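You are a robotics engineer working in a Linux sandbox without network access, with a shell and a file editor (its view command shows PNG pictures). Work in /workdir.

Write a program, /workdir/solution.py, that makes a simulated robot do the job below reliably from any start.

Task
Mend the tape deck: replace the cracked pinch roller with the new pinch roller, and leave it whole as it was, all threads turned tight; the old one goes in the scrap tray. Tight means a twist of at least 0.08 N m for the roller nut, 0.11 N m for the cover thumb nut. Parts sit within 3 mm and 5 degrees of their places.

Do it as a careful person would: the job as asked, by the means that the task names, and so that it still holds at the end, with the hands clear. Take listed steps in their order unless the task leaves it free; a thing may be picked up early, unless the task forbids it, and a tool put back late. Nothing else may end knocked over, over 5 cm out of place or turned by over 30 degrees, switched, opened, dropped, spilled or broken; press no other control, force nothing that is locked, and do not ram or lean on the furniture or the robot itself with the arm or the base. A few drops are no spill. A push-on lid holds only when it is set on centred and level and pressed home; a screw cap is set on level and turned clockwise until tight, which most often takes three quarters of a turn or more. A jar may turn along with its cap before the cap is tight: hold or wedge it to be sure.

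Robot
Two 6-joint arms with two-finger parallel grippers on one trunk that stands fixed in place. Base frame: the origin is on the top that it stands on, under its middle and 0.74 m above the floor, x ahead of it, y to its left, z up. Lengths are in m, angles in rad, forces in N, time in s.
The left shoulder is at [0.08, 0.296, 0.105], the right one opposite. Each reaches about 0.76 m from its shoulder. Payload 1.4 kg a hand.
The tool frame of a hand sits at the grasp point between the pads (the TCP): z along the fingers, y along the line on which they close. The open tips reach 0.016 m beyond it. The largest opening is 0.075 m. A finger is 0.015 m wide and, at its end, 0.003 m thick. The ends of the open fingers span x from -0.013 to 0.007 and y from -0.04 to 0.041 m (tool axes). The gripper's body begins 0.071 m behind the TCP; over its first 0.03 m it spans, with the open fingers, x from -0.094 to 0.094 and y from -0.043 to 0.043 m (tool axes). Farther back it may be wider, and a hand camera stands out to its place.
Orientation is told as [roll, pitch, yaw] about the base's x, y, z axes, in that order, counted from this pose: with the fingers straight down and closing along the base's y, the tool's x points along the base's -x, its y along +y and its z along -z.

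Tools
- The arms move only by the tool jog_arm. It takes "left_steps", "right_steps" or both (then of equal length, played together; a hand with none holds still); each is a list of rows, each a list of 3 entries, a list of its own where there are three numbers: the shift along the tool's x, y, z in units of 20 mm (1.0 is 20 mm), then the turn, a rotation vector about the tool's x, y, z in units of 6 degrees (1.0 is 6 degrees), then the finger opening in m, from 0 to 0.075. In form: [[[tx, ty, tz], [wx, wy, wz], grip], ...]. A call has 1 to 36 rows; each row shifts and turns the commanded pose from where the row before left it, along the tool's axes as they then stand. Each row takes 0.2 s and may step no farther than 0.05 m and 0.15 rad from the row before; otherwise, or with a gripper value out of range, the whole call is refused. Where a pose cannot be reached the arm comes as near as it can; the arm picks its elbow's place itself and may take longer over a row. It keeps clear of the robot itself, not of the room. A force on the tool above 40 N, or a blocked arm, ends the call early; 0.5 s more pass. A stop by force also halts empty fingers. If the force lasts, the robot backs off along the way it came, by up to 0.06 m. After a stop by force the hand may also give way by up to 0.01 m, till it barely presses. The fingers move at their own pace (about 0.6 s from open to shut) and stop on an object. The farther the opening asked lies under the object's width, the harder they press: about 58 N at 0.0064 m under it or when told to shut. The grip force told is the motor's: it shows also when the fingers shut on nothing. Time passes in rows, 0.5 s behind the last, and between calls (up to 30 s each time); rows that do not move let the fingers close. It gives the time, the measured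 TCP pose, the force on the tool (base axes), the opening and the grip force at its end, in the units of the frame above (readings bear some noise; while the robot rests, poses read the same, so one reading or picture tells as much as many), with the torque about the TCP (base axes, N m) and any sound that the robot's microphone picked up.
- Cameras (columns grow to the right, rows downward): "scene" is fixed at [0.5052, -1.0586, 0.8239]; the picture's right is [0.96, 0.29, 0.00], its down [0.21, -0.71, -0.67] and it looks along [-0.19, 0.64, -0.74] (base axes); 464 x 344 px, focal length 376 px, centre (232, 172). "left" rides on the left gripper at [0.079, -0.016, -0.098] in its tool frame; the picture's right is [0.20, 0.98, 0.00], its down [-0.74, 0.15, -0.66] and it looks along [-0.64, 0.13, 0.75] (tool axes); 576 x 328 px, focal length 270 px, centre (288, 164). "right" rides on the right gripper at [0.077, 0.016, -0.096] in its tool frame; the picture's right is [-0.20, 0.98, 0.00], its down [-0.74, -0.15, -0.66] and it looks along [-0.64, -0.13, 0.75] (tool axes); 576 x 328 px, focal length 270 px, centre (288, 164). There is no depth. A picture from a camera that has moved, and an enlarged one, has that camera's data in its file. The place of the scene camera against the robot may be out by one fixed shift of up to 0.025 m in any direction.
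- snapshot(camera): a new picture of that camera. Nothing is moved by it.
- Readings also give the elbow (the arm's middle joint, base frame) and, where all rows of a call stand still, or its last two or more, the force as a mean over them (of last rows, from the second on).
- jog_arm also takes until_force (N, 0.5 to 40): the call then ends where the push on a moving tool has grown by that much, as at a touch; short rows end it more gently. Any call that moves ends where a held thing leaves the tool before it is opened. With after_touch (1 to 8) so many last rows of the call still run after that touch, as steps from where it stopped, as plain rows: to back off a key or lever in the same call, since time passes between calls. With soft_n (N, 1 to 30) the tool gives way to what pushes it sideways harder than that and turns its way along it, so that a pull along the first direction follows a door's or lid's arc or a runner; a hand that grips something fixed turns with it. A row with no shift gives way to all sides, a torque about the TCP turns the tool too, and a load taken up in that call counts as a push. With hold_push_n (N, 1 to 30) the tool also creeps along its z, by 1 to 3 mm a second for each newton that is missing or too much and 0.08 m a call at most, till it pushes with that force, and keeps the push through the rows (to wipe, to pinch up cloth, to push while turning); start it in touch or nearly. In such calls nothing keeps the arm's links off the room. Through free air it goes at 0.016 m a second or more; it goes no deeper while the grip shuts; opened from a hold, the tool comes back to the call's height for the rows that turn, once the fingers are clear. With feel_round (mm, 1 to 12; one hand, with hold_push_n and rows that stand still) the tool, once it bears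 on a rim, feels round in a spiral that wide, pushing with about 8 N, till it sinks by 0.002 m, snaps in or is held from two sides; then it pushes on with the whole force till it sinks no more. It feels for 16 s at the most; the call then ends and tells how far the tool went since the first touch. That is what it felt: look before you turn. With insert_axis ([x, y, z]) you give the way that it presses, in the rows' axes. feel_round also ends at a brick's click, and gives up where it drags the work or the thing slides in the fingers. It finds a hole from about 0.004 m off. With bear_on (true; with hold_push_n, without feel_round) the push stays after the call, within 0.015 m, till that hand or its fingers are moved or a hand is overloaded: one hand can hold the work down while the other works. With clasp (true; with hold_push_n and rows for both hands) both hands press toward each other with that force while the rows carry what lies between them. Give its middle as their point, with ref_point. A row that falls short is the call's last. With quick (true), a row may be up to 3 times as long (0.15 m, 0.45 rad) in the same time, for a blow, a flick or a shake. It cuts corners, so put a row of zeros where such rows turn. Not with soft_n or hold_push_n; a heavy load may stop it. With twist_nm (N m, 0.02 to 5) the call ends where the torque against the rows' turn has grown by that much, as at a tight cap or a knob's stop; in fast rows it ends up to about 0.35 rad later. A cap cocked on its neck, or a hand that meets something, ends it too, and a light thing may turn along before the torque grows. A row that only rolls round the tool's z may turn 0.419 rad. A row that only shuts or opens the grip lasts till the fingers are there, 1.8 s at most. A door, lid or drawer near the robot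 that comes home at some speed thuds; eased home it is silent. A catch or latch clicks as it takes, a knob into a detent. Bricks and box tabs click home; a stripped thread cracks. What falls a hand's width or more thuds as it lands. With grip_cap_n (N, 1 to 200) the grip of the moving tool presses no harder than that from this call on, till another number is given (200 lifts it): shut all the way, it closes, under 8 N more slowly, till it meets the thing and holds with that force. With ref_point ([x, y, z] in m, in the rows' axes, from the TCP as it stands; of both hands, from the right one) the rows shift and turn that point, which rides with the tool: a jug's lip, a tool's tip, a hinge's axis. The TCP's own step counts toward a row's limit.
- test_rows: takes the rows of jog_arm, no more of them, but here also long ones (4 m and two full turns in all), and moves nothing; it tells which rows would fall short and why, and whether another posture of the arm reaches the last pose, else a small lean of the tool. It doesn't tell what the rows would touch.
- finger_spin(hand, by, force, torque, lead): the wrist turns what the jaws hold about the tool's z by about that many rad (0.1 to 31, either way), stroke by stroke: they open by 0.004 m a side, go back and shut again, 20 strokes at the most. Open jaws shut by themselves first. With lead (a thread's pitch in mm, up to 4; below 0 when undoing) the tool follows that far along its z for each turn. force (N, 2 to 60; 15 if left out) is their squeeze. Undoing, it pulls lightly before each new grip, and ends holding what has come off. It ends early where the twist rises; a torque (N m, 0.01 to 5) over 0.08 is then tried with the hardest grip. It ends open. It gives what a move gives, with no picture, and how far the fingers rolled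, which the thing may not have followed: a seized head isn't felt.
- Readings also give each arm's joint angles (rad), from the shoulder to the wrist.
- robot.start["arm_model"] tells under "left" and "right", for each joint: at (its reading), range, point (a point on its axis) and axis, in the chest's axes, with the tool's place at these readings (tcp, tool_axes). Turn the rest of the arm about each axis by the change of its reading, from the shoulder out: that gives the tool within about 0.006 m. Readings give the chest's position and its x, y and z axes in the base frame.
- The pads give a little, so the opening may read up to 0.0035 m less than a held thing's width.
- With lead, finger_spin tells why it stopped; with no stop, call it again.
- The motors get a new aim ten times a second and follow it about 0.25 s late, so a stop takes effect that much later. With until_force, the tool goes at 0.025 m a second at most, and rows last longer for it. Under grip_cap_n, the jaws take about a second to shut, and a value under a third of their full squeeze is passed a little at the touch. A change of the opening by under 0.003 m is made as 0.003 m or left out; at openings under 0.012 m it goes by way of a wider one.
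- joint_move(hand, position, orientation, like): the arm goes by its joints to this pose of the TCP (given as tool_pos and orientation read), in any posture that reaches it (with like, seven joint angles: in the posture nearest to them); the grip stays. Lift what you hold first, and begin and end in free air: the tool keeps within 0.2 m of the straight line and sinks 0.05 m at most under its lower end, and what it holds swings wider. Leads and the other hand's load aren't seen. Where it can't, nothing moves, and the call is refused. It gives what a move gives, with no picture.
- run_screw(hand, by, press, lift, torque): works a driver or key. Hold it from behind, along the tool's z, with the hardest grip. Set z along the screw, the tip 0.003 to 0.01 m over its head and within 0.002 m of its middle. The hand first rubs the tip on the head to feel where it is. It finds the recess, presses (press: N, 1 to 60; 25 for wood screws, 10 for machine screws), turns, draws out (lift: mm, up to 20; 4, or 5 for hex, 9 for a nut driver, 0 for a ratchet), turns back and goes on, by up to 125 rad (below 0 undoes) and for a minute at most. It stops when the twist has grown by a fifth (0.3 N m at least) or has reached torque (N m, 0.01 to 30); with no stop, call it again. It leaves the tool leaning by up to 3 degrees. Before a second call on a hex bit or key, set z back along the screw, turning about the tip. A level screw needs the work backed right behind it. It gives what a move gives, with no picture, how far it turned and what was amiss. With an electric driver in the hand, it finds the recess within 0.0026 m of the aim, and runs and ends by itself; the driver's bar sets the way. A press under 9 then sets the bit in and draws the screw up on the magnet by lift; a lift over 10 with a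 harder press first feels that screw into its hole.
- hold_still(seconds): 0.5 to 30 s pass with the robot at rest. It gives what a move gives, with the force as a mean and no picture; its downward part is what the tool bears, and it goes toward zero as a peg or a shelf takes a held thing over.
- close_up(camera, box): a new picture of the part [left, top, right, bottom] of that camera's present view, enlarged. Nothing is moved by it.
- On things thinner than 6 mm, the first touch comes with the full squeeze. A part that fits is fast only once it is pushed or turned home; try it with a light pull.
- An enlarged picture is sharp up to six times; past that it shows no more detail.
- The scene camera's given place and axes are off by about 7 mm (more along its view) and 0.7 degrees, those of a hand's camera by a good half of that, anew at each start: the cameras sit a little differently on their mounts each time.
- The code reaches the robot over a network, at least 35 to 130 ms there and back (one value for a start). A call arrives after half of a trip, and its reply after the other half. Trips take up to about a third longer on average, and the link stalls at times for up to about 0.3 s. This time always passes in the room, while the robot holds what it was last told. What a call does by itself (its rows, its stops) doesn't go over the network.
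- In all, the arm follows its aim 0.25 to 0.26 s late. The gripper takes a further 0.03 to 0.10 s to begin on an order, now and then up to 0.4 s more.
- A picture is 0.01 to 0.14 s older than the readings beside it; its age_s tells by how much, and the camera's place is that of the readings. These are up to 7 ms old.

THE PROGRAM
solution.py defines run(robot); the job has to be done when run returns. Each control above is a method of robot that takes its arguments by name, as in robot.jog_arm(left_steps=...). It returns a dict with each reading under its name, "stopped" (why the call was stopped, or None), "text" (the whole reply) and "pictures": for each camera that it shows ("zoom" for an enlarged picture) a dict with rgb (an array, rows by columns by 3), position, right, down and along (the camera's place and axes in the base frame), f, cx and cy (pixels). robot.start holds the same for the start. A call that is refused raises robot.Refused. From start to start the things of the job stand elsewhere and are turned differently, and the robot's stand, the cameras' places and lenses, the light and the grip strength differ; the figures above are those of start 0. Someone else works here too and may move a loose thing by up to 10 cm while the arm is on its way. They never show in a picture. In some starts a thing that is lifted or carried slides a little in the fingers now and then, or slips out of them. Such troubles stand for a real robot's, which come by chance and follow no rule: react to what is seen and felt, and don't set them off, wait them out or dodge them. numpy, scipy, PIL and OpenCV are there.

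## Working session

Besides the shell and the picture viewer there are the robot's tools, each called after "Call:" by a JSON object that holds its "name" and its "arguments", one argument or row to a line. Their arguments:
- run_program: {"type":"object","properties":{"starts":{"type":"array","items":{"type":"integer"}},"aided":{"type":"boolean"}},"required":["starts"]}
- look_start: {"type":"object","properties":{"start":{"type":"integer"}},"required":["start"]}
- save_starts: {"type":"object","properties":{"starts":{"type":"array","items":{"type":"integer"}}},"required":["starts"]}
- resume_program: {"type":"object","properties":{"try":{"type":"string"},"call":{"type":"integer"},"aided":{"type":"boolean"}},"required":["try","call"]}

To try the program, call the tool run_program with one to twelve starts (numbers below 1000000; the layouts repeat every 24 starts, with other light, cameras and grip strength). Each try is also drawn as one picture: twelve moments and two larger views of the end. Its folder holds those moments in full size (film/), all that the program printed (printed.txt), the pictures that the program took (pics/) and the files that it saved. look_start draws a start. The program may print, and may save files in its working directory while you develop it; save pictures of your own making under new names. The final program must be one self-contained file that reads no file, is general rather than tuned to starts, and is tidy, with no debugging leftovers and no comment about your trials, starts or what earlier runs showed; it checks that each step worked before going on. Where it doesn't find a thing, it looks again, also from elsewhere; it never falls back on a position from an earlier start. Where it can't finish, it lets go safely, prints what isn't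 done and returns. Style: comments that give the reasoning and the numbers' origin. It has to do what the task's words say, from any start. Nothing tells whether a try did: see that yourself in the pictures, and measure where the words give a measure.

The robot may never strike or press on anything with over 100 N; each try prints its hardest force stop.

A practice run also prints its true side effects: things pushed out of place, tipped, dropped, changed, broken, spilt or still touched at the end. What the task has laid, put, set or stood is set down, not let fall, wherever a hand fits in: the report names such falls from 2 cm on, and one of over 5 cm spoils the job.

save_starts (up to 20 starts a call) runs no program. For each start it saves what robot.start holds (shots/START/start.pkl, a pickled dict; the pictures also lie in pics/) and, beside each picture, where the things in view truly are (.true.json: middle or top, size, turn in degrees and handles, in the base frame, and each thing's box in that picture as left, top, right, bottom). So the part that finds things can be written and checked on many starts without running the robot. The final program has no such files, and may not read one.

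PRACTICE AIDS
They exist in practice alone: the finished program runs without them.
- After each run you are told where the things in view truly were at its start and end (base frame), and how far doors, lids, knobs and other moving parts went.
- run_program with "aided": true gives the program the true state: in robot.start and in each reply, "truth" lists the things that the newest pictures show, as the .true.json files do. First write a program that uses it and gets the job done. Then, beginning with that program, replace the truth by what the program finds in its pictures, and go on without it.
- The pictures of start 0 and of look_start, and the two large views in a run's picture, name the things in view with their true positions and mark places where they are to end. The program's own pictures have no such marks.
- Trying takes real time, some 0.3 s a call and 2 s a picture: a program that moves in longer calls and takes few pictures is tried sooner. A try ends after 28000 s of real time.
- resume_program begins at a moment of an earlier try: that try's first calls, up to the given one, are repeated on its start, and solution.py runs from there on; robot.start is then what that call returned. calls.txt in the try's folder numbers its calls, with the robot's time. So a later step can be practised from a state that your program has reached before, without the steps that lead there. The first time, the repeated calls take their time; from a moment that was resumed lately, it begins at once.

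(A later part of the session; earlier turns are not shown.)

```bash
cd /workdir && cat src/50_eyes.py src/65_steps.py dev/harness.py dev/build.sh dev/e11.py
```

```text
# ---------------------------------------------------------------- the hand camera

class Eyes:
    """Finds the hand's true pose over the deck, and the loose things, in the hand camera's pictures."""

    def __init__(self, robot, arm, things):
        self.robot, self.arm, self.things = robot, arm, things
        # The pose of the tool in the camera's axes: as told at first, then as the fingers show.
        self.tool_view = inverse(Picture(robot.start['pictures']['right']).camera) @ read_pose(robot.start)
        self.picture = None

    def snapshot(self, camera='right'):
        return Picture(self.robot.snapshot(camera=camera)['pictures'][camera])

    def close_up(self, view, point, zoom):
        half = self.picture.size / zoom / 2
        middle = np.clip(self.picture.project(view, point), half, self.picture.size - half)
        corners = np.round(np.r_[middle - half, middle + half]).astype(int).tolist()
        return Picture(self.robot.close_up(camera='right', box=corners)['pictures']['zoom'])

    def view(self):
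        return self.tool_view @ inverse(self.arm.pose())

    def hand_mask(self, picture):
        return picture.mask(self.tool_view, hand_solids(self.arm.opening))

    def pose_of(self, thing):
        return thing.place if thing.held is None else self.arm.pose() @ thing.held

    def solids(self, but=None):
        return [apply(self.pose_of(thing), thing.solid) for thing in self.things
                if thing is not but and self.pose_of(thing) is not None]

    def fit_fingers(self):
        """The camera sits up to 12 mm and half a degree off its told place; the fingers show where."""
        self.picture = self.snapshot()
        samples, pose = finger_outline(self.arm.opening), self.tool_view
        for picture, reaches in ((self.picture, (16, 10, 6, 4, 2)), (self.close_up(pose, (0, 0, 0), 2.6), (5, 3, 2))):
            fit = Fit(picture, np.eye(4), pose, lambda view: samples[picture.shows(view, samples[:, :3])],
                      [6 * MM] * 3 + [0.25 * DEG] * 3, reaches)
            pose = fit.pose
        log('fingers %.2f' % fit.share, inverse(pose)[:3, 3] / MM)  # DEV
        if fit.share > 0.7:
            self.tool_view = pose
        return fit.share > 0.7

    def track(self, spread, reaches):
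        """Fits the deck in the picture, from the arm's idea of its pose. Gives the fit and the true pose."""
        picture, tool = self.picture, self.arm.pose()
        hand_mask, solids = self.hand_mask(picture), FIXTURES + self.solids()
        # The deck is fitted as a body that turns about the place of the fingertips.
        pivot = frame(tool[:3, 3])

        def outline(pivot_view):
            deck_view = pivot_view @ inverse(pivot)
            samples = deck_outline(inverse(deck_view)[:3, 3])
            samples = samples[picture.shows(deck_view, samples[:, :3], hand_mask | picture.mask(deck_view, solids))]
            samples[:, :3] -= pivot[:3, 3]
            return samples

        fit = Fit(picture, self.view(), pivot, outline, np.repeat(spread, 3), reaches)
        return fit, pivot @ inverse(fit.pose) @ tool

    def look(self, refit=False):
        """Takes a picture and corrects the arm's idea of its pose by what it shows of the deck."""
        self.picture = self.snapshot()
        fit, tool = self.track((2 * MM, 0.6 * DEG), (6, 4, 2.5, 1.5))
        log('  look %.2f %d' % (fit.share, fit.count), difference(tool, self.arm.pose())[:3] / MM, (difference(tool, self.arm.pose())[3:] / DEG).round(1))  # DEV
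        good = fit.share > 0.7 and fit.count > 20
        if good:
            self.arm.learn(tool, refit and fit.count > 70)
        return good

    def catch_deck(self, tries):
        """The same from a rough idea, by fits from guesses ever farther off. At first the wrist's
        joints are out by up to 6 degrees, and the scene camera's idea of the deck by up to 70 mm."""
        arm, chance = self.arm, np.random.default_rng(0)
        correction = arm.correction
        for k in range(tries):
            reach = min(20 + 0.3 * k, 90) * MM
            arm.correction = correction + chance.uniform(-1, 1, 6) * [reach, reach, 0, *[3 * DEG] * 3] * (k > 0)
            fit, tool = self.track((20 * MM, 5 * DEG), (16, 14, 10, 8, 6, 4, 2.5, 1.5))
            arm.correction = correction
            if fit.share > 0.78 and fit.count > 90:     # a wrong fit finds up to two thirds of the edges
                log('  caught %d %.2f %d' % (k, fit.share, fit.count), difference(tool, arm.pose())[:3] / MM)  # DEV
                arm.learn(tool, True)
                return True
        return False

    def fit(self, thing, world, guess, spread, picture=None):
        """Fits a thing in a close-up of the latest picture; world is the view of its pose's frame."""
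        if picture is None:
            extent = np.ptp(self.picture.project(world @ guess, thing.face[:, :3]), axis=0)
            zoom = np.min(self.picture.size / (extent + 30))
            picture = self.close_up(world @ guess, (0, 0, thing.height), min(zoom, 3.5)) if zoom > 1.5 else self.picture
        hidden = self.hand_mask(picture)

        def outline(view):
            samples = thing.outline(inverse(view)[:3, 3])
            return samples[picture.shows(view, samples[:, :3], hidden)]

        pixel = np.linalg.norm(apply(world @ guess, (0, 0, 0))) / picture.focal
        reaches = np.maximum(np.array([3, 2, 1.2, 0.8, 0.8]) * MM / pixel, 2)
        fit = Fit(picture, world, guess, outline, spread, reaches, least_contrast=5)
        fit.picture, fit.good = picture, fit.share > 0.55 and fit.count > 0.3 * len(thing.face)
        log('  fit', thing.name, '%.2f %d/%d' % (fit.share, fit.count, len(thing.face)), fit.pose[:3, 3] / MM, 'd', difference(fit.pose, guess)[:3] / MM, (difference(fit.pose, guess)[3:] / DEG).round(1))  # DEV
        return fit

    def measure(self, thing, guess=None):
        """Refines where a thing stands; tells whether it is there."""
        guess = thing.place if guess is None else guess
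        # Heights on the deck are known; the table's is known less well, so far from the deck.
        rise = 0.2 * MM if guess[2, 3] > 0.05 else 3 * MM
        fit = self.fit(thing, self.view(), guess, [3 * MM, 3 * MM, rise, 0.05 * DEG, 0.05 * DEG, 3 * DEG])
        if fit.good:
            thing.place = fit.pose
        return fit.good

    def gauge(self, thing, heights):
        """Finds how high a thing sits on its pin, near one of the heights; tells whether it is there."""
        fits, picture = [], None
        for height in heights:
            guess = level((*thing.home[:2], height), 0 if isinstance(thing, Cover) else heading(thing.place))
            fits.append(self.fit(thing, self.view(), guess, [0.4 * MM, 0.4 * MM, 3 * MM, 1e-3, 1e-3, 1 * DEG], picture))
            picture = fits[-1].picture
        best = max(fits, key=lambda fit: fit.count)
        good = best.good and np.linalg.norm(best.pose[:2, 3] - thing.home[:2]) < 2 * MM
        if good:
            thing.place = best.pose
        return good

    def measure_held(self, thing):
        """Checks how a thing sits in the fingers, and takes it in if it has slid."""
        fit = self.fit(thing, self.tool_view, thing.held, [2 * MM, 2 * MM, 0.2 * MM, 0.1 * DEG, 0.1 * DEG, 2 * DEG])
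        if fit.good and np.linalg.norm(difference(fit.pose, thing.held)[:3]) < 0.6 * MM:
            thing.held = fit.pose
            return True
        # Between flat pads it can only shift along them and pivot about the closing line.
        fit = self.fit(thing, self.tool_view, thing.held, [2 * MM, 0.5 * MM, 2 * MM, 0.3 * DEG, 4 * DEG, 1 * DEG],
                       fit.picture)
        if fit.good:
            thing.held = fit.pose
        return fit.good

    def search(self, thing, centre, reach, allowed=None):
        """Looks for a thing that stands at centre's height; gives the score and the pose."""
        view, hidden = self.view(), self.hand_mask(self.picture)
        if centre[2] < 0.05:
            hidden |= self.picture.mask(view, [DECK_SOLID])
        size = np.abs(thing.face[:, :2]).max()
        top = TopView(self.picture, view, centre + [0, 0, thing.height], reach + size, 1 * MM, hidden)
        free = np.linalg.norm((top.points - centre)[..., :2], axis=2) < reach
        if allowed is not None:
            free &= allowed(top.points)
        score, pose = top.find(thing.face, thing.yaws, free)
        log('  search', thing.name, '%.2f' % score, pose[:3, 3] / MM)  # DEV
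        # Both ends of the cover look alike: it is taken to lie nearly the way it did.
        yaw = 0 if thing.place is None else heading(thing.place)
        if len(thing.yaws) > 1:
            yaw += wrapped(2 * (heading(pose) - yaw)) / 2
        return score, level(pose[:3, 3] - [0, 0, thing.height], yaw)

    def search_tray(self, centre, reach):
        """The score and the pose of a red oblong on the table: up to 1 for its inside and 1 for around it."""
        view = self.view()
        hidden = self.hand_mask(self.picture) | self.picture.mask(view, [DECK_SOLID, *self.solids()])
        top = TopView(self.picture, view, np.r_[centre[:2], 0.014], reach + 0.09, 3 * MM, hidden)
        # Its red is over 1.8 times its green in any light; the table's is under 1.3 times.
        red = np.where(top.colour[..., 0] > 1.55 * top.colour[..., 1], 1.0, -1.0)[..., None] * top.seen[..., None]

        def score_map(pose):
            return (top.scores(red, apply(pose, TRAY_INSIDE), np.ones((len(TRAY_INSIDE), 1)))
                    - top.scores(red, apply(pose, TRAY_AROUND), np.ones((len(TRAY_AROUND), 1))))

        near = np.linalg.norm(top.points[..., :2] - centre[:2], axis=2) < reach
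        score, pose = top.best(score_map, np.arange(0, 180, 6) * DEG, near)
        log('  tray %.2f' % score, pose[:3, 3] / MM, '%.0f' % (heading(pose) / DEG))  # DEV
        return score, raised(pose, TRAY_FLOOR - pose[2, 3])


# ---------------------------------------------------------------- the job

class Job:
    """The steps of the leaflet. What comes off is parked on the deck, where its height is known."""

    def __init__(self, robot):
        self.cover = Cover()
        self.thumb_nuts = [Nut(f'{side} thumb nut', (11.0, 2.7), 13, (x, 0, 110), 123, 0.8)
                           for side, x in zip(('left', 'right'), STUDS)]
        self.roller_nut = Nut('roller nut', (11.5, 3.3), 11.3, (*SPINDLE, 93.7), 102, 1.0)
        self.spacer = Ring('spacer', (10.5, 3.4), 6.8, (*SPINDLE, 86.6), 102)
        self.old_roller = Ring('cracked roller', (16, 8.1), 13, (*SPINDLE, 73.5), 102)
        self.new_roller = Ring('new roller', (16, 8.1, 3.3), 13, (*SPINDLE, 73.5), 102)
        self.new_roller.place = None
        self.hand = Hand(robot, self.cover, [*self.thumb_nuts, self.roller_nut, self.spacer,
                                             self.old_roller, self.new_roller])

    def park(self, part, x, y, yaw=None):
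        point = np.array([x, y, DECK_TOP]) * MM
        if isinstance(part, Nut):
            self.hand.unscrew(part)
        self.hand.shift(part, lambda: self.hand.set_down(point, yaw),
                        lambda: np.linalg.norm(part.place[:3, 3] - point) < 0.015)

    def scrap(self):
        hand = self.hand
        hand.find_tray()
        hand.shift(self.old_roller, hand.put_in_tray, lambda: hand.in_tray(self.old_roller))

    def mount(self, part, yaw):
        if part.place is None:
            self.hand.hunt(part, np.array([-0.3, 0.08, 0]))     # the arm's own side of the deck first
        self.hand.shift(part, lambda: self.hand.put_on(yaw),
                        lambda: part.on_pin() and part.place[2, 3] < part.rest + 1.2 * MM)

    def fasten(self, nut):
        self.mount(nut, self.hand.arm.easy_yaw(nut.home) + 30 * DEG)
        self.hand.screw_on(nut)
        self.hand.tighten(nut, 0.2)

    def steps(self):
        left, right = self.thumb_nuts
        return [('find the deck', self.hand.find_deck),
                ('measure the arm against the deck', self.hand.calibrate),
                ('take off the left thumb nut', lambda: self.park(left, -66, 64)),
                ('take off the right thumb nut', lambda: self.park(right, 66, 64)),
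                ('take off the cover', lambda: self.park(self.cover, 0, 132, 90 * DEG)),
                ('take off the roller nut', lambda: self.park(self.roller_nut, 118, -14)),
                ('take off the spacer', lambda: self.park(self.spacer, 120, 72)),
                ('put the cracked roller in the scrap tray', self.scrap),
                ('put on the new roller', lambda: self.mount(self.new_roller, 90 * DEG)),
                ('put on the spacer', lambda: self.mount(self.spacer, 90 * DEG)),
                ('screw on the roller nut', lambda: self.fasten(self.roller_nut)),
                ('put on the cover', lambda: self.mount(self.cover, 0)),
                ('screw on the left thumb nut', lambda: self.fasten(left)),
                ('screw on the right thumb nut', lambda: self.fasten(right))]


# ======== dev harness
import pickle, time, traceback
np.set_printoptions(precision=1, suppress=True, linewidth=250)
OUT=open('trace.txt','w')
class Rec:
    def __init__(s,r): s.r=r;s.start=r.start;s.Refused=r.Refused;s.log=[('start',{},r.start)];s.t=0;s.base=0
    def __getattr__(s,name):
        def f(**k):
            r=getattr(s.r,name)(**k);s.t=r.get('time',s.t)
            s.log.append((name,k,dict(r,state=JOB and (JOB.hand.arm.pose(),JOB.hand.eyes.tool_view,JOB.hand.arm.opening))))
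            ex={a:v for a,v in r.items() if not a.startswith(('left_','right_','chest','text','pictures','truth','time','right joints allow','taken','stopped in','stops so')) and v is not None and name not in('close_up','test_rows')}
            if ex: log('   !!',name,str(ex)[:250])
            return r
        return f
    def save(s): pickle.dump(s.log,open('log.pkl','wb'))
REC=None;JOB=None;T0=time.time()
def truth(robot,key='nut'):
    for n,k,r in robot.log[::-1]:
        if 'truth' in r: return [(t['name'][:9],t['centre'],t['yaw'],t['tilt']) for t in r['truth'] if key in t['name'] and 'centre' in t]
def log(*a): print(f'[{REC.base+len(REC.log)-1} {REC.t:.0f}s]',*a,file=OUT,flush=True)
def show(arm,tag,target=None,*more):
    P=arm.pose();r=arm.reading
    tilt=np.degrees(turn_vector(P[:3,:3]@upright((0,0,0),yaw_of(P))[:3,:3].T))[:2]
    log(tag,*(('p',P[:3,3]*1e3) if target is None else('err',difference(P,target)[:3]*1e3)),'yaw %.1f'%np.degrees(yaw_of(P)),'tilt',tilt,'F',*r['right_ft_force'],'M',*r['right_moment'],'w %.1f'%(arm.opening*1e3),r['right_grip_force'],*more)
import io
class Pick(pickle.Pickler):
    def persistent_id(s,o):
        if o is REC: return 'robot'
        if isinstance(o,type) and o.__name__ in CLASSES: return o.__name__
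class Unpick(pickle.Unpickler):
    def persistent_load(s,p): return REC if p=='robot' else globals()[p]
CLASSES='Job Arm Eyes Kinematics Ring Cover Nut Hand Picture'.split()
def savestate(name,job):
    with open(name+'.pkl','wb') as f: Pick(f).dump((job,REC.base+len(REC.log)-1))
    log('STATE',name,'real %.0f'%(time.time()-T0))
def loadstate(f):
    global JOB
    JOB,REC.base=Unpick(open('/workdir/runs/'+f+'.pkl','rb')).load();return JOB
def fresh(robot):
    global JOB
    JOB=Job(robot);return JOB
def dosteps(job,a=0,b=99):
    for i,(name,step) in list(enumerate(job.steps()))[a:b]:
        log('=====',i,name);step();savestate('s%d'%i,job)
def run(robot):
    global REC
    REC=Rec(robot)
    try: main(REC)
    except Exception:
        log(traceback.format_exc()[-900:]);print('EXC',traceback.format_exc().splitlines()[-1])
    finally: REC.save()
#!/bin/bash
cd /workdir; cat src/[0-6]*.py dev/harness.py "$@" > solution.py; python3 -m py_compile solution.py && echo built
def main(robot):
    job=fresh(robot);dosteps(job)
```

```bash
cd /workdir && cat src/60_job.py
```

```text
# ---------------------------------------------------------------- handling things

class Lost(Exception):
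    """A thing is not where it was thought to be, or no longer in the fingers."""


class Hand:
    """Finds, takes, carries and puts the parts."""
    TRAVEL = 0.155      # the TCP's height at which fingers and a held ring pass over the studs
    GAP = 0.015         # the fingers open this much wider than a thing
    # Places over the deck and beside it from which the camera covers all that the arm can reach.
    LOOKOUTS = np.array([(-260, 70), (-240, 120), (-150, 60), (-70, 10), (-60, 110), (60, -10), (60, 110),
                         (150, 50), (130, -80), (0, -110)]) * MM

    def __init__(self, robot, cover, rings):
        self.robot, self.cover, self.rings = robot, cover, rings
        self.arm = Arm(robot)
        self.eyes = Eyes(robot, self.arm, [cover, *rings])
        self.carried = None
        self.tray = None

    # ------------------------------------------------------------ getting about

    def move(self, *poses, **options):
        """A move that has to run to its end, and to keep what it carries."""
        played = self.arm.move(*poses, **options)
        self.check_hold()
        if not played:
            raise Failure(f"the hand was stopped: {self.arm.reading['stopped'] or 'out of reach'}")

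    def check_hold(self):
        thing = self.carried
        if thing is not None and self.arm.opening < thing.width - 4 * MM:
            self.let_go()
            raise Lost(thing.name)

    def route(self, target):
        """Up, round the shoulder in an arc, so as to keep clear of the arm's own foot, and down."""
        arm = self.arm
        here, shoulder = arm.pose(arm.goal), arm.shoulder()
        height = max(self.TRAVEL, target[2, 3])
        ends = np.array([(np.linalg.norm((pose[:3, 3] - shoulder)[:2]), arm.easy_yaw(pose[:3, 3]),
                          wrapped(yaw_of(pose) - arm.easy_yaw(pose[:3, 3]))) for pose in (here, target)])
        count = int(np.max(np.abs(ends[1] - ends[0])[1:] / [25 * DEG, 100 * DEG])) + 1
        arc = [upright((*(shoulder[:2] + radius * np.array([np.cos(angle), np.sin(angle)])), height), angle + roll)
               for radius, angle, roll in np.linspace(*ends, count + 1)[1:-1]]
        if np.linalg.norm(difference(target, here) / np.repeat([15 * MM, 10 * DEG], 3) * [1, 1, 0, 1, 1, 1]) < 1:
            return [raised(target, max(here[2, 3] - target[2, 3], 0)), target]
        return [raised(here, height - here[2, 3]), *arc, raised(target, height - target[2, 3]), target]

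    def travel(self, target):
        self.arm.regain()
        self.move(*self.route(target))

    def choose(self, poses, thing, floor, approach):
        """Of tool poses at a thing, the one with most room, up to 10 mm, that the robot allows.
        Leaning and rolling count against a pose; approach(pose) is where the hand comes from."""
        arm = self.arm
        foot = [drum(0, 0, 50, 0, 52), drum(0, 0, 36, 0, 100), drum(0, 0, 20, 0, 400)]      # the trunk
        foot += [corners + [*arm.kinematics.points[0][:2], 0]
                 for corners in (drum(0, 0, 42, 0, 70), drum(0, 0, 58, 70, 140))]           # the shoulder
        around = [*OBSTACLES, *self.eyes.solids(but=thing), *(apply(inverse(arm.deck), corners) for corners in foot)]
        around = [Solid(corners) for corners in around if corners[:, 2].max() > floor + 3 * MM]
        hand = [Solid(corners) for corners in hand_bodies(min(thing.width + self.GAP, WIDE))]

        def merit(pose):
            room = min(part.gap(at, solid) for at in (pose, approach(pose)) for part in hand for solid in around)
            roll = wrapped(yaw_of(pose) - arm.easy_yaw(pose[:3, 3]))
            return min(room, 10 * MM) - (0.15 * lean_of(pose) + 0.005 * abs(roll)) / DEG * MM, room

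        for (_, room), pose in sorted(((merit(pose), pose) for pose in poses), key=lambda pair: -pair[0][0]):
            if room > -1 * MM and arm.allows([*self.route(approach(pose)), pose]):
                log('chose room %.0f lean %.0f roll %.0f' % (room / MM, lean_of(pose) / DEG, wrapped(yaw_of(pose) - arm.easy_yaw(pose[:3, 3])) / DEG))  # DEV
                return pose
        raise Failure(f'the hand has no room at the {thing.name}')

    def yaws_at(self, point):
        return self.arm.easy_yaw(point) + np.arange(-110, 111, 10) * DEG

    def reachable(self, poses):
        return [pose for pose in poses if np.linalg.norm(difference(self.arm.reached(pose), pose)[3:]) < 2 * DEG]

    # ------------------------------------------------------------ finding

    def find_deck(self):
        arm, eyes = self.arm, self.eyes
        arm.grip = WIDE
        self.move(raised(arm.pose(), 0.165 - arm.pose()[2, 3]))
        for _ in range(3):
            scene, middle = eyes.snapshot('scene'), np.r_[arm.kinematics.points[0][:2] + [0.2, 0], 0.071]
            top = TopView(scene, inverse(scene.camera), middle, 0.7, 5 * MM)
            score, pose = top.find(DECK_PLAN, np.arange(0, 360, 4) * DEG)
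            if score > 0.4:
                arm.deck = raised(pose, -pose[2, 3])
                self.travel(upright((0, 0, 0.165), arm.easy_yaw(np.zeros(3))))
                if eyes.fit_fingers() and eyes.catch_deck(700):
                    return
            # The arm may be hiding the deck: swing it aside and look again.
            arm.follow(np.linspace(arm.goal, [-1.2, *arm.goal[1:]], 15))
        raise Failure('the tape deck was not found')

    def calibrate(self):
        """Pictures from poses that differ in place and roll tell the joints' offsets."""
        seen = 0
        for x, y, roll in ((-0.07, 0, -50), (-0.07, 0, 50), (0.07, 0, 60), (0.07, 0, -50), (0, 0.09, -30)):
            point = np.array([x, y, self.TRAVEL])
            self.travel(upright(point, self.arm.easy_yaw(point) + roll * DEG))
            self.eyes.picture = self.eyes.snapshot()
            seen += self.eyes.catch_deck(30)
        log('offsets', self.arm.offsets / DEG)  # DEV
        if seen < 3:
            raise Failure('the deck is not seen well enough to work on it')

    def survey(self, near):
        """Takes pictures from one lookout after another, first those that face a point.
        Gives the middle of what each shows."""
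        arm, views = self.arm, []
        if self.carried is None:
            arm.grip = 0.004        # shut fingers hide least
        for point in np.c_[self.LOOKOUTS, np.full(len(self.LOOKOUTS), self.TRAVEL)]:
            for yaw in arm.easy_yaw(point) + np.array([-40, 15, 70]) * DEG:
                views.append((point[:2] + 0.04 * np.array([np.cos(yaw), np.sin(yaw)]), upright(point, yaw)))
        for middle, pose in sorted(views, key=lambda view: np.linalg.norm(view[0] - near[:2])):
            if arm.allows(self.route(pose)):
                self.travel(pose)
                self.eyes.look()
                yield middle

    def floors(self, points, thing):
        """The height on which a thing would stand at each point; -1 where something else stands."""
        x, y = np.abs(points[..., 0]) / MM, points[..., 1] / MM
        floors = np.select([np.hypot(x - 88, y - 138) < 43, (x < 181) & (y > -46) & (y < 221), (x < 330) & (y > 250)],
                           [REEL_TOP * MM, DECK_TOP * MM, -1], 0)
        if thing is not self.cover:
            inside = np.all(np.abs(apply(inverse(self.cover.place), points)[..., :2]) < [0.086, 0.028], axis=2)
            floors[inside] = self.cover.place[2, 3] + self.cover.height
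            others = [ring.place[:2, 3] for ring in self.rings if ring is not thing and ring.place is not None]
            for taken in others + [knob[:, :2].mean(0) for knob in KNOBS]:
                floors[np.linalg.norm(points[..., :2] - taken, axis=2) < 0.018] = -1
        return floors

    def hunt(self, thing, near):
        """Looks for a thing on its pin and on all that it may stand on."""
        eyes = self.eyes
        log('HUNT', thing.name)  # DEV
        was_on_pin = np.linalg.norm(near[:2] - thing.home[:2]) < 0.03
        if was_on_pin:
            self.arm.grip = min(thing.width + self.GAP, WIDE)
            self.travel(upright((*thing.home[:2], self.TRAVEL), 90 * DEG))
            eyes.look()
            if eyes.gauge(thing, np.linspace(thing.home[2], max(thing.tip - 2 * MM, thing.rest), 4)):
                return
        for middle in self.survey(near):
            heights = (0, DECK_TOP * MM, REEL_TOP * MM, self.cover.place[2, 3] + self.cover.height)
            finds = [eyes.search(thing, np.r_[middle, height], 0.26,
                                 lambda points: self.floors(points, thing) == height) for height in heights]
            for score, pose in sorted(finds, key=lambda find: -find[0]):
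                if score > 0.35 and eyes.measure(thing, pose):
                    return
        raise Failure(f'the {thing.name} was not found')

    def find_tray(self):
        """The far side of the deck from the arm is searched first."""
        for middle in self.survey(np.array([0.3, 0.05]) if self.tray is None else self.tray[:2, 3]):
            score, pose = self.eyes.search_tray(middle, 0.3)
            if score > 1.2:
                self.tray = pose
                return
        raise Failure('the scrap tray was not found')

    def sight(self, thing, reach=0.012):
        """Finds a thing near its place in the latest picture."""
        score, pose = self.eyes.search(thing, thing.place[:3, 3], reach)
        if not (score > 0.25 and self.eyes.measure(thing, pose)):
            raise Lost(thing.name)

    # ------------------------------------------------------------ taking

    def grasp(self, thing, yaw, lean=0.0):
        """The tool's pose for gripping. Leant about its closing line, the pads stay upright; they
        pinch 10 mm beyond the TCP, with their lowest corner as high as when the hand is upright."""
        tool = upright((0, 0, 0), yaw) @ frame(axes=turn([0, lean, 0]))
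        lowest = apply(tool, np.vstack([FINGER_OUTER, FINGER_INNER]) * MM)[:, 2].min()
        offset = np.r_[-apply(tool, (0, 0, 0.01))[:2], thing.grip_height - 16.2 * MM - lowest]
        return frame(thing.place[:3, 3] + offset, tool[:3, :3])

    def reach_for(self, thing, yaw=None):
        """Brings the open fingers round a thing, at the yaw or else wherever there is room."""
        arm, point, lean = self.arm, thing.place[:3, 3], 0.0

        def hover(pose):
            return backed(pose, thing.height + 0.018)       # from there the fingers do not hide it

        if thing is self.cover:
            yaw = heading(thing.place)
        elif yaw is None:
            for leans in ((0,), (0, 15, -15, 30, -30, -40)):
                ways = [(self.grasp(thing, yaw, lean * DEG), lean * DEG) for lean in leans for yaw in self.yaws_at(point)]
                try:
                    pose = self.choose(self.reachable([way[0] for way in ways]), thing, point[2], hover)
                    break
                except Failure:
                    if len(leans) > 1:
                        raise
            yaw, lean = yaw_of(pose), next(way[1] for way in ways if way[0] is pose)
        arm.grip = min(thing.width + self.GAP, WIDE)
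        self.travel(hover(self.grasp(thing, yaw, lean)))
        self.eyes.look(refit=True)
        self.sight(thing)
        if thing is self.cover:
            yaw = heading(thing.place)
        thing.place = level(thing.place[:3, 3], yaw)
        target = self.grasp(thing, yaw, lean)
        self.move(backed(target, thing.height + 2 * MM), target, pace=0.008)
        if thing.place[2, 3] > 0.05:        # on the table the deck is too far to tell the pose better
            self.eyes.look()
        arm.trim(target, within=0.7 * MM, yaw_within=2 * thing.yaw_within)
        show(arm, 'at ' + thing.name, target)  # DEV

    def close_on(self, thing, force=25):
        self.arm.set_grip(0, grip_cap_n=force)
        if abs(self.arm.opening - thing.width) > 3.5 * MM:
            self.arm.set_grip(min(thing.width + self.GAP, WIDE))
            raise Lost(thing.name)

    def take(self, thing):
        """Grips a thing and notes how it sits in the hand, while it still stands level."""
        # On the spindle, the capstan and the heads leave room for the fingers on one line only.
        self.reach_for(thing, 90 * DEG if thing.on_pin() and thing.home[2] < 0.09 else None)
        self.close_on(thing)
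        if thing.place[2, 3] > 0.05:
            self.eyes.look()
        else:
            self.eyes.picture = self.eyes.snapshot()
        self.eyes.measure(thing)
        thing.held, self.carried = inverse(self.arm.pose()) @ thing.place, thing
        show(self.arm, 'holds', None, 'held', thing.held[:3, 3] / MM)  # DEV

    def holding_at(self, point, yaw):
        """The tool's pose that holds the carried thing level on the point."""
        return level(point, yaw) @ inverse(self.carried.held)

    def slide(self, height, pace=2.5 * MM):
        """Moves the carried thing straight along its pin; gives the height that its underside got to."""
        here = self.eyes.pose_of(self.carried)
        self.move(self.holding_at((*here[:2, 3], height), heading(here)), pace=pace, dither=0.7)
        show(self.arm, 'slid', None, (self.eyes.pose_of(self.carried)[:3, 3] - (*here[:2, 3], height)) / MM)  # DEV
        return self.eyes.pose_of(self.carried)[2, 3]

    def draw_off(self):
        thing = self.carried
        for _ in range(3):
            if self.slide(thing.clear, pace=(5 if thing is self.cover else 2.5) * MM) > thing.clear - 4 * MM:
                return
        raise Failure(f'the {thing.name} sticks on its pin')

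    # ------------------------------------------------------------ putting

    def let_go(self):
        thing = self.carried
        pose = self.eyes.pose_of(thing)
        thing.place, thing.held, self.carried = level(pose[:3, 3], heading(pose)), None, None

    def release(self):
        opening = min(self.carried.width + self.GAP, WIDE)
        self.let_go()
        self.arm.set_grip(opening)

    def set_down(self, point, yaw=None):
        thing = self.carried
        if yaw is None:
            ways = self.reachable([self.holding_at(point, yaw) for yaw in self.yaws_at(point)])
            yaw = heading(self.choose(ways, thing, point[2], lambda pose: raised(pose, 0.03)) @ thing.held)
        self.travel(self.holding_at(point + [0, 0, 0.012], yaw))
        self.eyes.look(refit=True)
        self.eyes.measure_held(thing)
        # 3 mm past the surface presses with about 2 N.
        self.move(self.holding_at(point - [0, 0, 3 * MM], yaw), pace=3 * MM)
        show(self.arm, 'down', None, (self.eyes.pose_of(thing)[:3, 3] - point) / MM)  # DEV
        self.release()
        thing.place[2, 3] = point[2]
        self.eyes.look()
        self.sight(thing)

    def line_up(self, target):
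        """Looks and trims in turn till a picture shows the carried thing at the target."""
        thing = self.carried
        for _ in range(5):
            self.eyes.look()
            self.eyes.measure_held(thing)
            error = difference(target, self.eyes.pose_of(thing))
            log('  lined', error[:3] / MM, (error[3:] / DEG).round(1))  # DEV
            if np.linalg.norm(error[:2]) < 0.55 * MM and abs(error[2]) < 1.2 * MM and abs(error[5]) < thing.yaw_within:
                return
            self.arm.trim(target, thing.held, 0.35 * MM, 0.7 * thing.yaw_within)
            self.check_hold()

    def put_on(self, yaw):
        """Lowers the carried thing over its pin. The tip's chamfer catches a miss of 1.2 mm;
        where the thing lands on the tip all the same, it is lifted and tried round about."""
        arm, thing = self.arm, self.carried
        self.travel(self.holding_at((*thing.home[:2], thing.clear + 2 * MM), yaw))
        self.eyes.look(refit=True)
        self.eyes.measure_held(thing)
        ring = [1.2 * MM * np.array([np.cos(angle), np.sin(angle)]) for angle in np.arange(6) * 140 * DEG]
        for miss in [0, 0, *ring]:
            over = np.r_[thing.home[:2] + miss, thing.tip + 2 * MM]
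            self.move(self.holding_at(over, yaw), pace=4 * MM)
            # The shoulder alone moves the hand on an arc, which strays on the way down to the tip.
            stray = (arm.pose(arm.sinking(2.5 * MM)) @ thing.held - arm.pose() @ thing.held)[:3, 3] * [1, 1, 0]
            self.line_up(level(over - stray, yaw))
            depth = self.eyes.pose_of(thing)[2, 3] - thing.tip + 5 * MM
            arm.follow(np.linspace(arm.joints, arm.sinking(depth), 6)[1:])
            self.check_hold()
            show(arm, 'sunk', None, (self.eyes.pose_of(thing)[:3, 3] - (*thing.home[:2], thing.tip)) / MM)  # DEV
            if self.eyes.pose_of(thing)[2, 3] < thing.tip - 1.3 * MM:
                if any(self.slide(thing.rest - push * MM) < thing.rest + 1 * MM for push in (2, 4, 7)):
                    self.release()
                    self.eyes.look()
                    if not self.eyes.gauge(thing, [thing.rest]):
                        raise Lost(thing.name)
                    return
            self.slide(thing.tip + 5 * MM)
        raise Failure(f'the {thing.name} does not go on')

    def put_in_tray(self):
        """So far out the hand has to lean; rolled aside, it reaches farthest."""
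        arm, eyes, thing = self.arm, self.eyes, self.carried
        for _ in range(4):
            point = self.tray[:3, 3] - 0.01 * level((0, 0, 0), arm.easy_yaw(self.tray[:3, 3]))[:3, 0]
            ways = [arm.reached(upright(point + [0, 0, 0.025], yaw)) for yaw in self.yaws_at(point)]
            lowest = np.vstack([apply(thing.held, thing.solid), *hand_solids(arm.opening)[1:]])
            ways = [raised(pose, TRAY_FLOOR - apply(pose, lowest)[:, 2].min()) for pose in ways]
            pose = self.choose(ways, thing, 0, lambda pose: raised(pose, 0.05))
            self.travel(raised(pose, 0.05))
            eyes.picture = eyes.snapshot()
            score, tray = eyes.search_tray(self.tray[:3, 3], 0.06)
            if score < 0.7:
                self.find_tray()
                continue
            moved, self.tray = np.linalg.norm(tray[:2, 3] - self.tray[:2, 3]), tray
            if moved < 0.015:
                self.move(raised(pose, -5 * MM), pace=6 * MM)
                show(arm, 'in tray', pose)  # DEV
                self.release()
                thing.place[2, 3] = TRAY_FLOOR
                self.move(raised(pose, 0.04))
                eyes.picture = eyes.snapshot()
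                return self.sight(thing, 0.04)
        raise Failure('the scrap tray does not stay in its place')

    def in_tray(self, thing):
        x, y, z = apply(inverse(self.tray), thing.place[:3, 3])
        return abs(x) < 0.055 and abs(y) < 0.04 and z < 0.012

    def shift(self, thing, put, arrived):
        """Takes a thing and puts it. If it has been moved or slips, it is sought and taken again."""
        for _ in range(6):
            try:
                if self.carried is None:
                    self.take(thing)
                if thing.on_pin():
                    self.draw_off()
                if lean_of(inverse(thing.held)) > 8 * DEG:
                    # Taken at a slant, it is stood on the open table and taken again from above.
                    self.set_down(np.array([-0.275, 0.125, 0]))
                    continue
                put()
            except Lost:
                self.hunt(thing, thing.place[:3, 3])
            if arrived():
                return
        raise Failure(f'the {thing.name} is lost again and again')

    # ------------------------------------------------------------ threads

    def stroke(self, nut, angle, spin=0.25, **options):
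        """Turns the gripped nut about its stud, following the thread. Gives the turns that it made."""
        arm, axis = self.arm, frame(nut.home)
        start = arm.pose()
        poses = [raised(axis @ level((0, 0, 0), turned) @ inverse(axis) @ start, nut.pitch * turned / (2 * np.pi))
                 for turned in ramp(angle, spin)]
        arm.move(*poses, pace=1, spin=1, **options)
        return (self.roll(nut, arm.pose()) - self.roll(nut, start)) / (2 * np.pi)

    def roll(self, nut, pose):
        """The hand's yaw at a stud, counted without a jump over the wrist's range."""
        middle = self.arm.easy_yaw(nut.home)
        return middle + wrapped(yaw_of(pose) - middle)

    def regrip(self, nut, yaw):
        """Opens and swings back to the yaw over the nut: in a fast swing the hand strays by 10 mm."""
        arm = self.arm
        arm.set_grip(nut.width + self.GAP)
        arm.regain()
        now, lift, target = self.roll(nut, arm.pose()), nut.height + 2 * MM, self.grasp(nut, yaw)
        over = [raised(self.grasp(nut, now + turned), lift) for turned in (0, 0, *ramp(yaw - now, 0.42), yaw - now)]
        self.move(*over, *(raised(target, lift * share) for share in (0.5, 0.1, -0.1)), pace=1, spin=1)
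        show(arm, 'back', target)  # DEV
        arm.trim(target, within=1.5 * MM, yaw_within=10 * DEG)

    def comes_up(self):
        """A light pull: a nut in its thread rises by under 1 mm, a free one goes with the hand."""
        arm = self.arm
        start, joints = arm.pose(), arm.joints
        arm.follow(np.linspace(joints, arm.sinking(-7 * MM), 5)[1:])
        rise = arm.pose()[2, 3] - start[2, 3]
        show(arm, 'pull %.1f' % (rise / MM), start)  # DEV
        if rise < 1.8 * MM:
            arm.follow(joints[None])
        return rise >= 1.8 * MM

    def unscrew(self, nut):
        """Ends with the free nut in the fingers."""
        arm = self.arm
        yaw = arm.easy_yaw(nut.home)
        self.reach_for(nut, yaw)
        nut.home[:2] = nut.place[:2, 3]
        low, high = arm.roll_range(self.grasp(nut, 0)[:3, 3])
        turns = 0.0
        for _ in range(24):
            self.close_on(nut)
            if turns > nut.TURNS - 0.5:
                held = inverse(arm.pose()) @ level(nut.place[:3, 3], yaw)
                if self.comes_up():
                    nut.held, self.carried = held, nut
                    return
            # Once loosened, a nut that turns hard is a free one jammed on its stud.
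            turns += self.stroke(nut, high - yaw, **({'twist_nm': 0.15} if turns > 1 else {}))
            nut.place[2, 3] = min(nut.home[2] + nut.pitch * turns, nut.rest)
            show(arm, 'turned %.2f' % turns, self.grasp(nut, high))  # DEV
            yaw = low
            self.regrip(nut, yaw)
        raise Failure(f'the {nut.name} does not come off')

    def screw_on(self, nut):
        """Runs a nut that rests on its stud down to its seat."""
        arm = self.arm
        low, high = arm.roll_range(self.grasp(nut, 0)[:3, 3])
        stopped = False
        for count in range(24):
            nut.place[:2, 3] = nut.home[:2]
            self.regrip(nut, high)
            self.eyes.look()
            self.eyes.gauge(nut, [nut.place[2, 3]])
            log(truth(self.robot, nut.name[-9:]))  # DEV
            if stopped and nut.place[2, 3] < nut.home[2] + 1.5 * MM:
                return
            self.close_on(nut, 18)
            turns = self.stroke(nut, low - high, spin=0.15 if count < 2 else 0.25, press=2.5, twist_nm=0.12)
            stopped = arm.reading['stopped'] is not None
            nut.place[2, 3] = max(nut.place[2, 3] + nut.pitch * turns, nut.home[2])
            show(arm, 'turned %.2f' % turns, self.grasp(nut, yaw_of(arm.pose())))  # DEV
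        raise Failure(f'the {nut.name} does not run down')

    def tighten(self, nut, twist):
        """Turns by small steps till the nut bears the twist without giving."""
        self.regrip(nut, self.arm.easy_yaw(nut.home) + 30 * DEG)
        self.close_on(nut, 30)
        for _ in range(15):
            turns = self.stroke(nut, -2 * DEG)
            borne = self.arm.take(self.robot.hold_still(seconds=1))['right_moment'][2]
            show(self.arm, 'wrench %.1f deg %.2f' % (turns * 360, borne))  # DEV
            if borne > twist:
                break
        self.arm.set_grip(nut.width + self.GAP)
        if borne <= twist:
            raise Failure(f'the {nut.name} does not get tight')
```

View /workdir/start0/pics/000_scene.png

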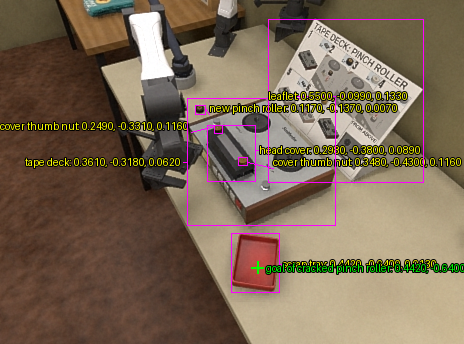

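```bash
cd /workdir && sed -i 's/if score > 0.35 and eyes.measure(thing, pose):/if score > 0.5 and eyes.measure(thing, pose):/' src/60_job.py && dev/build.sh dev/e11.py && ls runs | tail -8
```

```text
built
018_start34
018_start36
018_start37
018_start39
018_start42
018_start46
019_start19
020_start19
```

Call:
{"name": "run_program", "arguments": {
  "starts": [0,19,20,5,8,14],
  "aided": true
}}

```text
start 0: the program ran to its end; ended at 352 s after 164 calls; force stops 0; side effects: deck cover is still touched; picture: runs/021_start0/film.png
truly, at the start (base frame, m): new pinch roller middle [0.117, -0.137, 0.007], turned -136.0 degrees; head cover middle [0.298, -0.38, 0.089], turned -45.0 degrees; cover thumb nut middle [0.249, -0.331, 0.116], turned -45.0 degrees; cover thumb nut middle [0.348, -0.43, 0.116], turned -77.0 degrees; deck scrap top [0.442, -0.64, 0.004], turned -82.0 degrees; tape deck middle [0.361, -0.318, 0.062], turned -45.0 degrees; scrap tray middle [0.442, -0.64, 0.013], turned -82.0 degrees; leaflet middle [0.55, -0.099, 0.133], turned -43.0 degrees
truly, at the end (base frame, m): new pinch roller middle [0.117, -0.137, 0.007], turned -136.0 degrees; nylon spacer middle [0.309, -0.398, 0.09], turned -55.0 degrees; head cover middle [0.36, -0.376, 0.097], turned -27.0 degrees; roller nut middle [0.31, -0.397, 0.099], turned -44.0 degrees; cracked pinch roller middle [0.31, -0.398, 0.08], turned -62.0 degrees; deck scrap top [0.442, -0.64, 0.004], turned -82.0 degrees; tape deck middle [0.361, -0.318, 0.062], turned -45.0 degrees; scrap tray middle [0.442, -0.64, 0.013], turned -82.0 degrees; leaflet middle [0.55, -0.099, 0.133], turned -43.0 degrees
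EXC <run_path>.Lost: roller nut

start 19: the program ran to its end; ended at 393 s after 199 calls; force stops 0; side effects: deck cover is still touched; picture: runs/021_start19/film.png
truly, at the start (base frame, m): new pinch roller middle [0.139, -0.214, 0.007], turned 49.0 degrees; head cover middle [0.298, -0.38, 0.09], turned -45.0 degrees; cover thumb nut middle [0.249, -0.331, 0.116], turned -45.0 degrees; cover thumb nut middle [0.348, -0.43, 0.116], turned -65.0 degrees; deck scrap top [0.525, -0.553, 0.004], turned -6.0 degrees; tape deck middle [0.361, -0.318, 0.062], turned -45.0 degrees; scrap tray middle [0.525, -0.553, 0.013], turned -6.0 degrees; leaflet middle [0.501, -0.07, 0.133], turned -43.0 degrees
truly, at the end (base frame, m): new pinch roller middle [0.139, -0.214, 0.007], turned 49.0 degrees; nylon spacer middle [0.31, -0.398, 0.09], turned -49.0 degrees; head cover middle [0.36, -0.376, 0.098], turned -27.0 degrees; roller nut middle [0.31, -0.397, 0.099], turned -45.0 degrees; cover thumb nut middle [0.3, -0.289, 0.075], turned -42.0 degrees; cracked pinch roller middle [0.31, -0.398, 0.08], turned -54.0 degrees; deck scrap top [0.525, -0.553, 0.004], turned -6.0 degrees; tape deck middle [0.361, -0.318, 0.062], turned -45.0 degrees; scrap tray middle [0.525, -0.553, 0.013], turned -6.0 degrees; leaflet middle [0.501, -0.07, 0.133], turned -43.0 degrees
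EXC <run_path>.Lost: roller nut

start 20: the program ran to its end; ended at 593 s after 296 calls; force stops 0; side effects: deck worn is still touched; picture: runs/021_start20/film.png
truly, at the start (base frame, m): new pinch roller middle [0.063, -0.047, 0.007], turned -149.0 degrees; head cover middle [0.298, -0.38, 0.09], turned -45.0 degrees; cover thumb nut middle [0.249, -0.331, 0.116], turned -45.0 degrees; cover thumb nut middle [0.348, -0.43, 0.116], turned -67.0 degrees; deck scrap top [0.631, -0.566, 0.004], turned -55.0 degrees; tape deck middle [0.361, -0.318, 0.062], turned -45.0 degrees
truly, at the end (base frame, m): new pinch roller middle [0.063, -0.047, 0.007], turned -149.0 degrees; nylon spacer middle [0.437, -0.419, 0.072], turned -97.0 degrees; head cover middle [0.391, -0.284, 0.089], turned 45.0 degrees; roller nut middle [0.375, -0.474, 0.074], turned -102.0 degrees; cover thumb nut middle [0.392, -0.381, 0.075], turned 142.0 degrees; cracked pinch roller middle [0.554, -0.575, 0.146], turned 3.0 degrees; deck scrap top [0.631, -0.566, 0.004], turned -55.0 degrees; scrap tray middle [0.631, -0.566, 0.013], turned -55.0 degrees; tape deck middle [0.361, -0.318, 0.062], turned -45.0 degrees; leaflet middle [0.6, -0.128, 0.133], turned -59.0 degrees
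EXC <run_path>.Failure: the hand was stopped: out of reach

start 5: the program ran to its end; ended at 347 s after 159 calls; force stops 0; side effects: deck cover is still touched; picture: runs/021_start5/film.png
truly, at the start (base frame, m): new pinch roller middle [0.121, -0.14, 0.007], turned 118.0 degrees; head cover middle [0.298, -0.381, 0.09], turned -45.0 degrees; cover thumb nut middle [0.249, -0.332, 0.116], turned -45.0 degrees; cover thumb nut middle [0.347, -0.431, 0.117], turned 17.0 degrees; deck scrap top [0.616, -0.512, 0.004], turned -69.0 degrees; tape deck middle [0.36, -0.319, 0.062], turned -45.0 degrees; leaflet middle [0.556, -0.095, 0.133], turned -43.0 degrees
truly, at the end (base frame, m): new pinch roller middle [0.121, -0.14, 0.007], turned 118.0 degrees; head cover middle [0.318, -0.389, 0.128], turned -19.0 degrees; cover thumb nut middle [0.39, -0.383, 0.075], turned 56.0 degrees; cracked pinch roller middle [0.309, -0.398, 0.08], turned -45.0 degrees; deck scrap top [0.616, -0.512, 0.004], turned -69.0 degrees; tape deck middle [0.36, -0.319, 0.062], turned -45.0 degrees; scrap tray middle [0.616, -0.512, 0.013], turned -69.0 degrees; leaflet middle [0.556, -0.095, 0.133], turned -43.0 degrees
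EXC <run_path>.Lost: roller nut

start 8: the program ran to its end; ended at 1358 s after 811 calls; force stops 0; side effects: none; picture: runs/021_start8/film.png
truly, at the start (base frame, m): new pinch roller middle [0.129, -0.156, 0.007], turned -18.0 degrees; head cover middle [0.298, -0.38, 0.089], turned -45.0 degrees; cover thumb nut middle [0.249, -0.331, 0.116], turned -45.0 degrees; cover thumb nut middle [0.348, -0.43, 0.116], turned -75.0 degrees; deck scrap top [0.465, -0.633, 0.004], turned -22.0 degrees; tape deck middle [0.361, -0.318, 0.062], turned -45.0 degrees; scrap tray middle [0.465, -0.633, 0.013], turned -22.0 degrees
truly, at the end (base frame, m): head cover middle [0.298, -0.382, 0.09], turned -45.0 degrees; cover thumb nut middle [0.249, -0.331, 0.116], turned -27.0 degrees; cover thumb nut middle [0.389, -0.381, 0.075], turned -58.0 degrees; cracked pinch roller middle [0.462, -0.623, 0.011], turned -21.0 degrees; deck scrap top [0.466, -0.634, 0.004], turned -22.0 degrees; tape deck middle [0.361, -0.318, 0.062], turned -45.0 degrees; leaflet middle [0.587, -0.147, 0.133], turned -40.0 degrees; scrap tray middle [0.466, -0.634, 0.013], turned -22.0 degrees
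EXC <run_path>.Failure: the left thumb nut does not get tight

start 14: the program ran to its end; ended at 383 s after 188 calls; force stops 0; side effects: deck cover is still touched; picture: runs/021_start14/film.png
truly, at the start (base frame, m): new pinch roller middle [0.122, -0.165, 0.007], turned 150.0 degrees; head cover middle [0.297, -0.383, 0.09], turned -46.0 degrees; cover thumb nut middle [0.248, -0.332, 0.116], turned -46.0 degrees; cover thumb nut middle [0.345, -0.433, 0.117], turned 41.0 degrees; deck scrap top [0.521, -0.566, 0.004], turned -29.0 degrees; tape deck middle [0.36, -0.321, 0.062], turned -46.0 degrees; scrap tray middle [0.521, -0.566, 0.013], turned -29.0 degrees; leaflet middle [0.527, -0.09, 0.133], turned -40.0 degrees
truly, at the end (base frame, m): new pinch roller middle [0.122, -0.165, 0.007], turned 150.0 degrees; nylon spacer middle [0.308, -0.4, 0.09], turned -45.0 degrees; head cover middle [0.346, -0.37, 0.098], turned -24.0 degrees; roller nut middle [0.308, -0.4, 0.099], turned -45.0 degrees; cover thumb nut middle [0.296, -0.289, 0.075], turned -44.0 degrees; cracked pinch roller middle [0.307, -0.4, 0.08], turned -46.0 degrees; deck scrap top [0.521, -0.566, 0.004], turned -29.0 degrees; tape deck middle [0.36, -0.321, 0.062], turned -46.0 degrees; scrap tray middle [0.521, -0.566, 0.013], turned -29.0 degrees; leaflet middle [0.527, -0.09, 0.133], turned -40.0 degrees
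EXC <run_path>.Lost: roller nut
```

```bash
cd /workdir && ls runs/021_start0 && sed -n '/===== 4/,$p' runs/021_start0/trace.txt | cut -c1-220
```

```text
calls.txt
film
film.png
log.pkl
pics
printed.txt
s0.pkl
s1.pkl
s2.pkl
s3.pkl
s4.pkl
solution.py
trace.txt
[135 316s] ===== 4 take off the cover
[137 319s]   look 0.80 137 [ 0.3  0.  -0.5] [ 0.4 -0.   0.1]
[137 319s]   search head cover 0.65 [ -1.  -7. 110.]
[137 319s]   fit head cover 0.56 93/174 [ 0.1 -7.8 69.1] d [ 1.1 -0.8  0.1] [-0.   0.  -1.3]
[139 323s]   look 0.95 35 [ 0.1 -0.2  0.1] [ 0.1  0.1 -0. ]
[140 324s] at head cover err [ 0.1 -0.1 -0.5] yaw -7.5 tilt [-0.3  0.4] F -0.3 -0.3 0.4 M 0.01 -0.01 -0.01 w 71.0 0.0
[142 326s]   look 0.91 40 [-0.4  0.5  0.3] [ 0.2 -0.1 -0. ]
[142 326s]   fit head cover 0.16 18/174 [ 0.8 -8.6 69.1] d [ 0.7 -0.8  0. ] [0.  0.  0.4]
[142 326s] holds p [ 1.  -3.7 90.8] yaw -7.5 tilt [0.8 0.1] F -0.6 0.8 -0.5 M 0.01 -0.01 -0.02 w 57.2 21.9 held [ 0.3 -4.5 21.6]
[144 330s]   look 0.94 119 [-0.6  0.8 -0.2] [-0.3 -0.3 -0.2]
[144 330s]   fit head cover 0.31 35/174 [-1.3 -5.2 21.6] d [-1.5 -0.7 -0.1] [ 0.   0.  -0.5]
[144 330s]   fit head cover 0.56 58/174 [-1.1 -4.5 18.9] d [-1.4  0.  -2.8] [-0.  -0.7 -1.6]
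[145 333s] down p [ -1.8 132.6  84.6] yaw 88.4 tilt [-1.4  0.4] F 0.2 -0.5 0.8 M -0.06 0.01 0.03 w 56.7 22.3 [ 2.6  1.1 -2.8]
[147 334s]   look 1.00 102 [-0.6  0.   0.2] [-0.2 -0.1  0.2]
[147 334s]   search head cover 0.51 [ -1.4 134.1 109.5]
[147 334s]   fit head cover 0.89 100/174 [ -1.9 134.1  68.1] d [-0.5  0.  -0.4] [0.  0.  0.9]
[147 334s] STATE s4 real 779
[147 334s] ===== 5 take off the roller nut
[149 338s]   look 0.53 95 [0.1 2.7 0.7] [ 0.6  0.3 -0.1]
[149 338s]   search roller nut 0.57 [ 20.5  -7.5 105. ]
[150 338s]   fit roller nut 0.69 57/83 [19.8 -6.9 93.7] d [-0.7  0.6 -0. ] [-0. -0.  0.]
[152 340s]   look 0.53 93 [-1.6  2.6  2.1] [0.6 0.5 0. ]
[162 350s] at roller nut err [14.5 57.7  8.6] yaw 16.8 tilt [-18.    1.6] F -10.3 12.0 20.9 M -0.02 -0.79 -0.49 w 55.9 23.6
[164 352s] Traceback (most recent call last):
  File "solution.py", line 1472, in run
    try: main(REC)
         ~~~~^^^^^
  File "solution.py", line 1477, in main
    job=fresh(robot);dosteps(job)
                     ~~~~~~~^^^^^
  File "solution.py", line 1468, in dosteps
    log('=====',i,name);step();savestate('s%d'%i,job)
                        ~~~~^^
  File "solution.py", line 1414, in <lambda>
    ('take off the roller nut', lambda: self.park(self.roller_nut, 118, -14)),
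                                        ~~~~~~~~~^^^^^^^^^^^^^^^^^^^^^^^^^^^
  File "solution.py", line 1387, in park
    self.hand.unscrew(part)
    ~~~~~~~~~~~~~~~~~^^^^^^
  File "solution.py", line 1318, in unscrew
    self.close_on(nut)
    ~~~~~~~~~~~~~^^^^^
  File "solution.py", line 1120, in close_on
    raise Lost(thing.name)
<run_path>.Lost: roller nut
```

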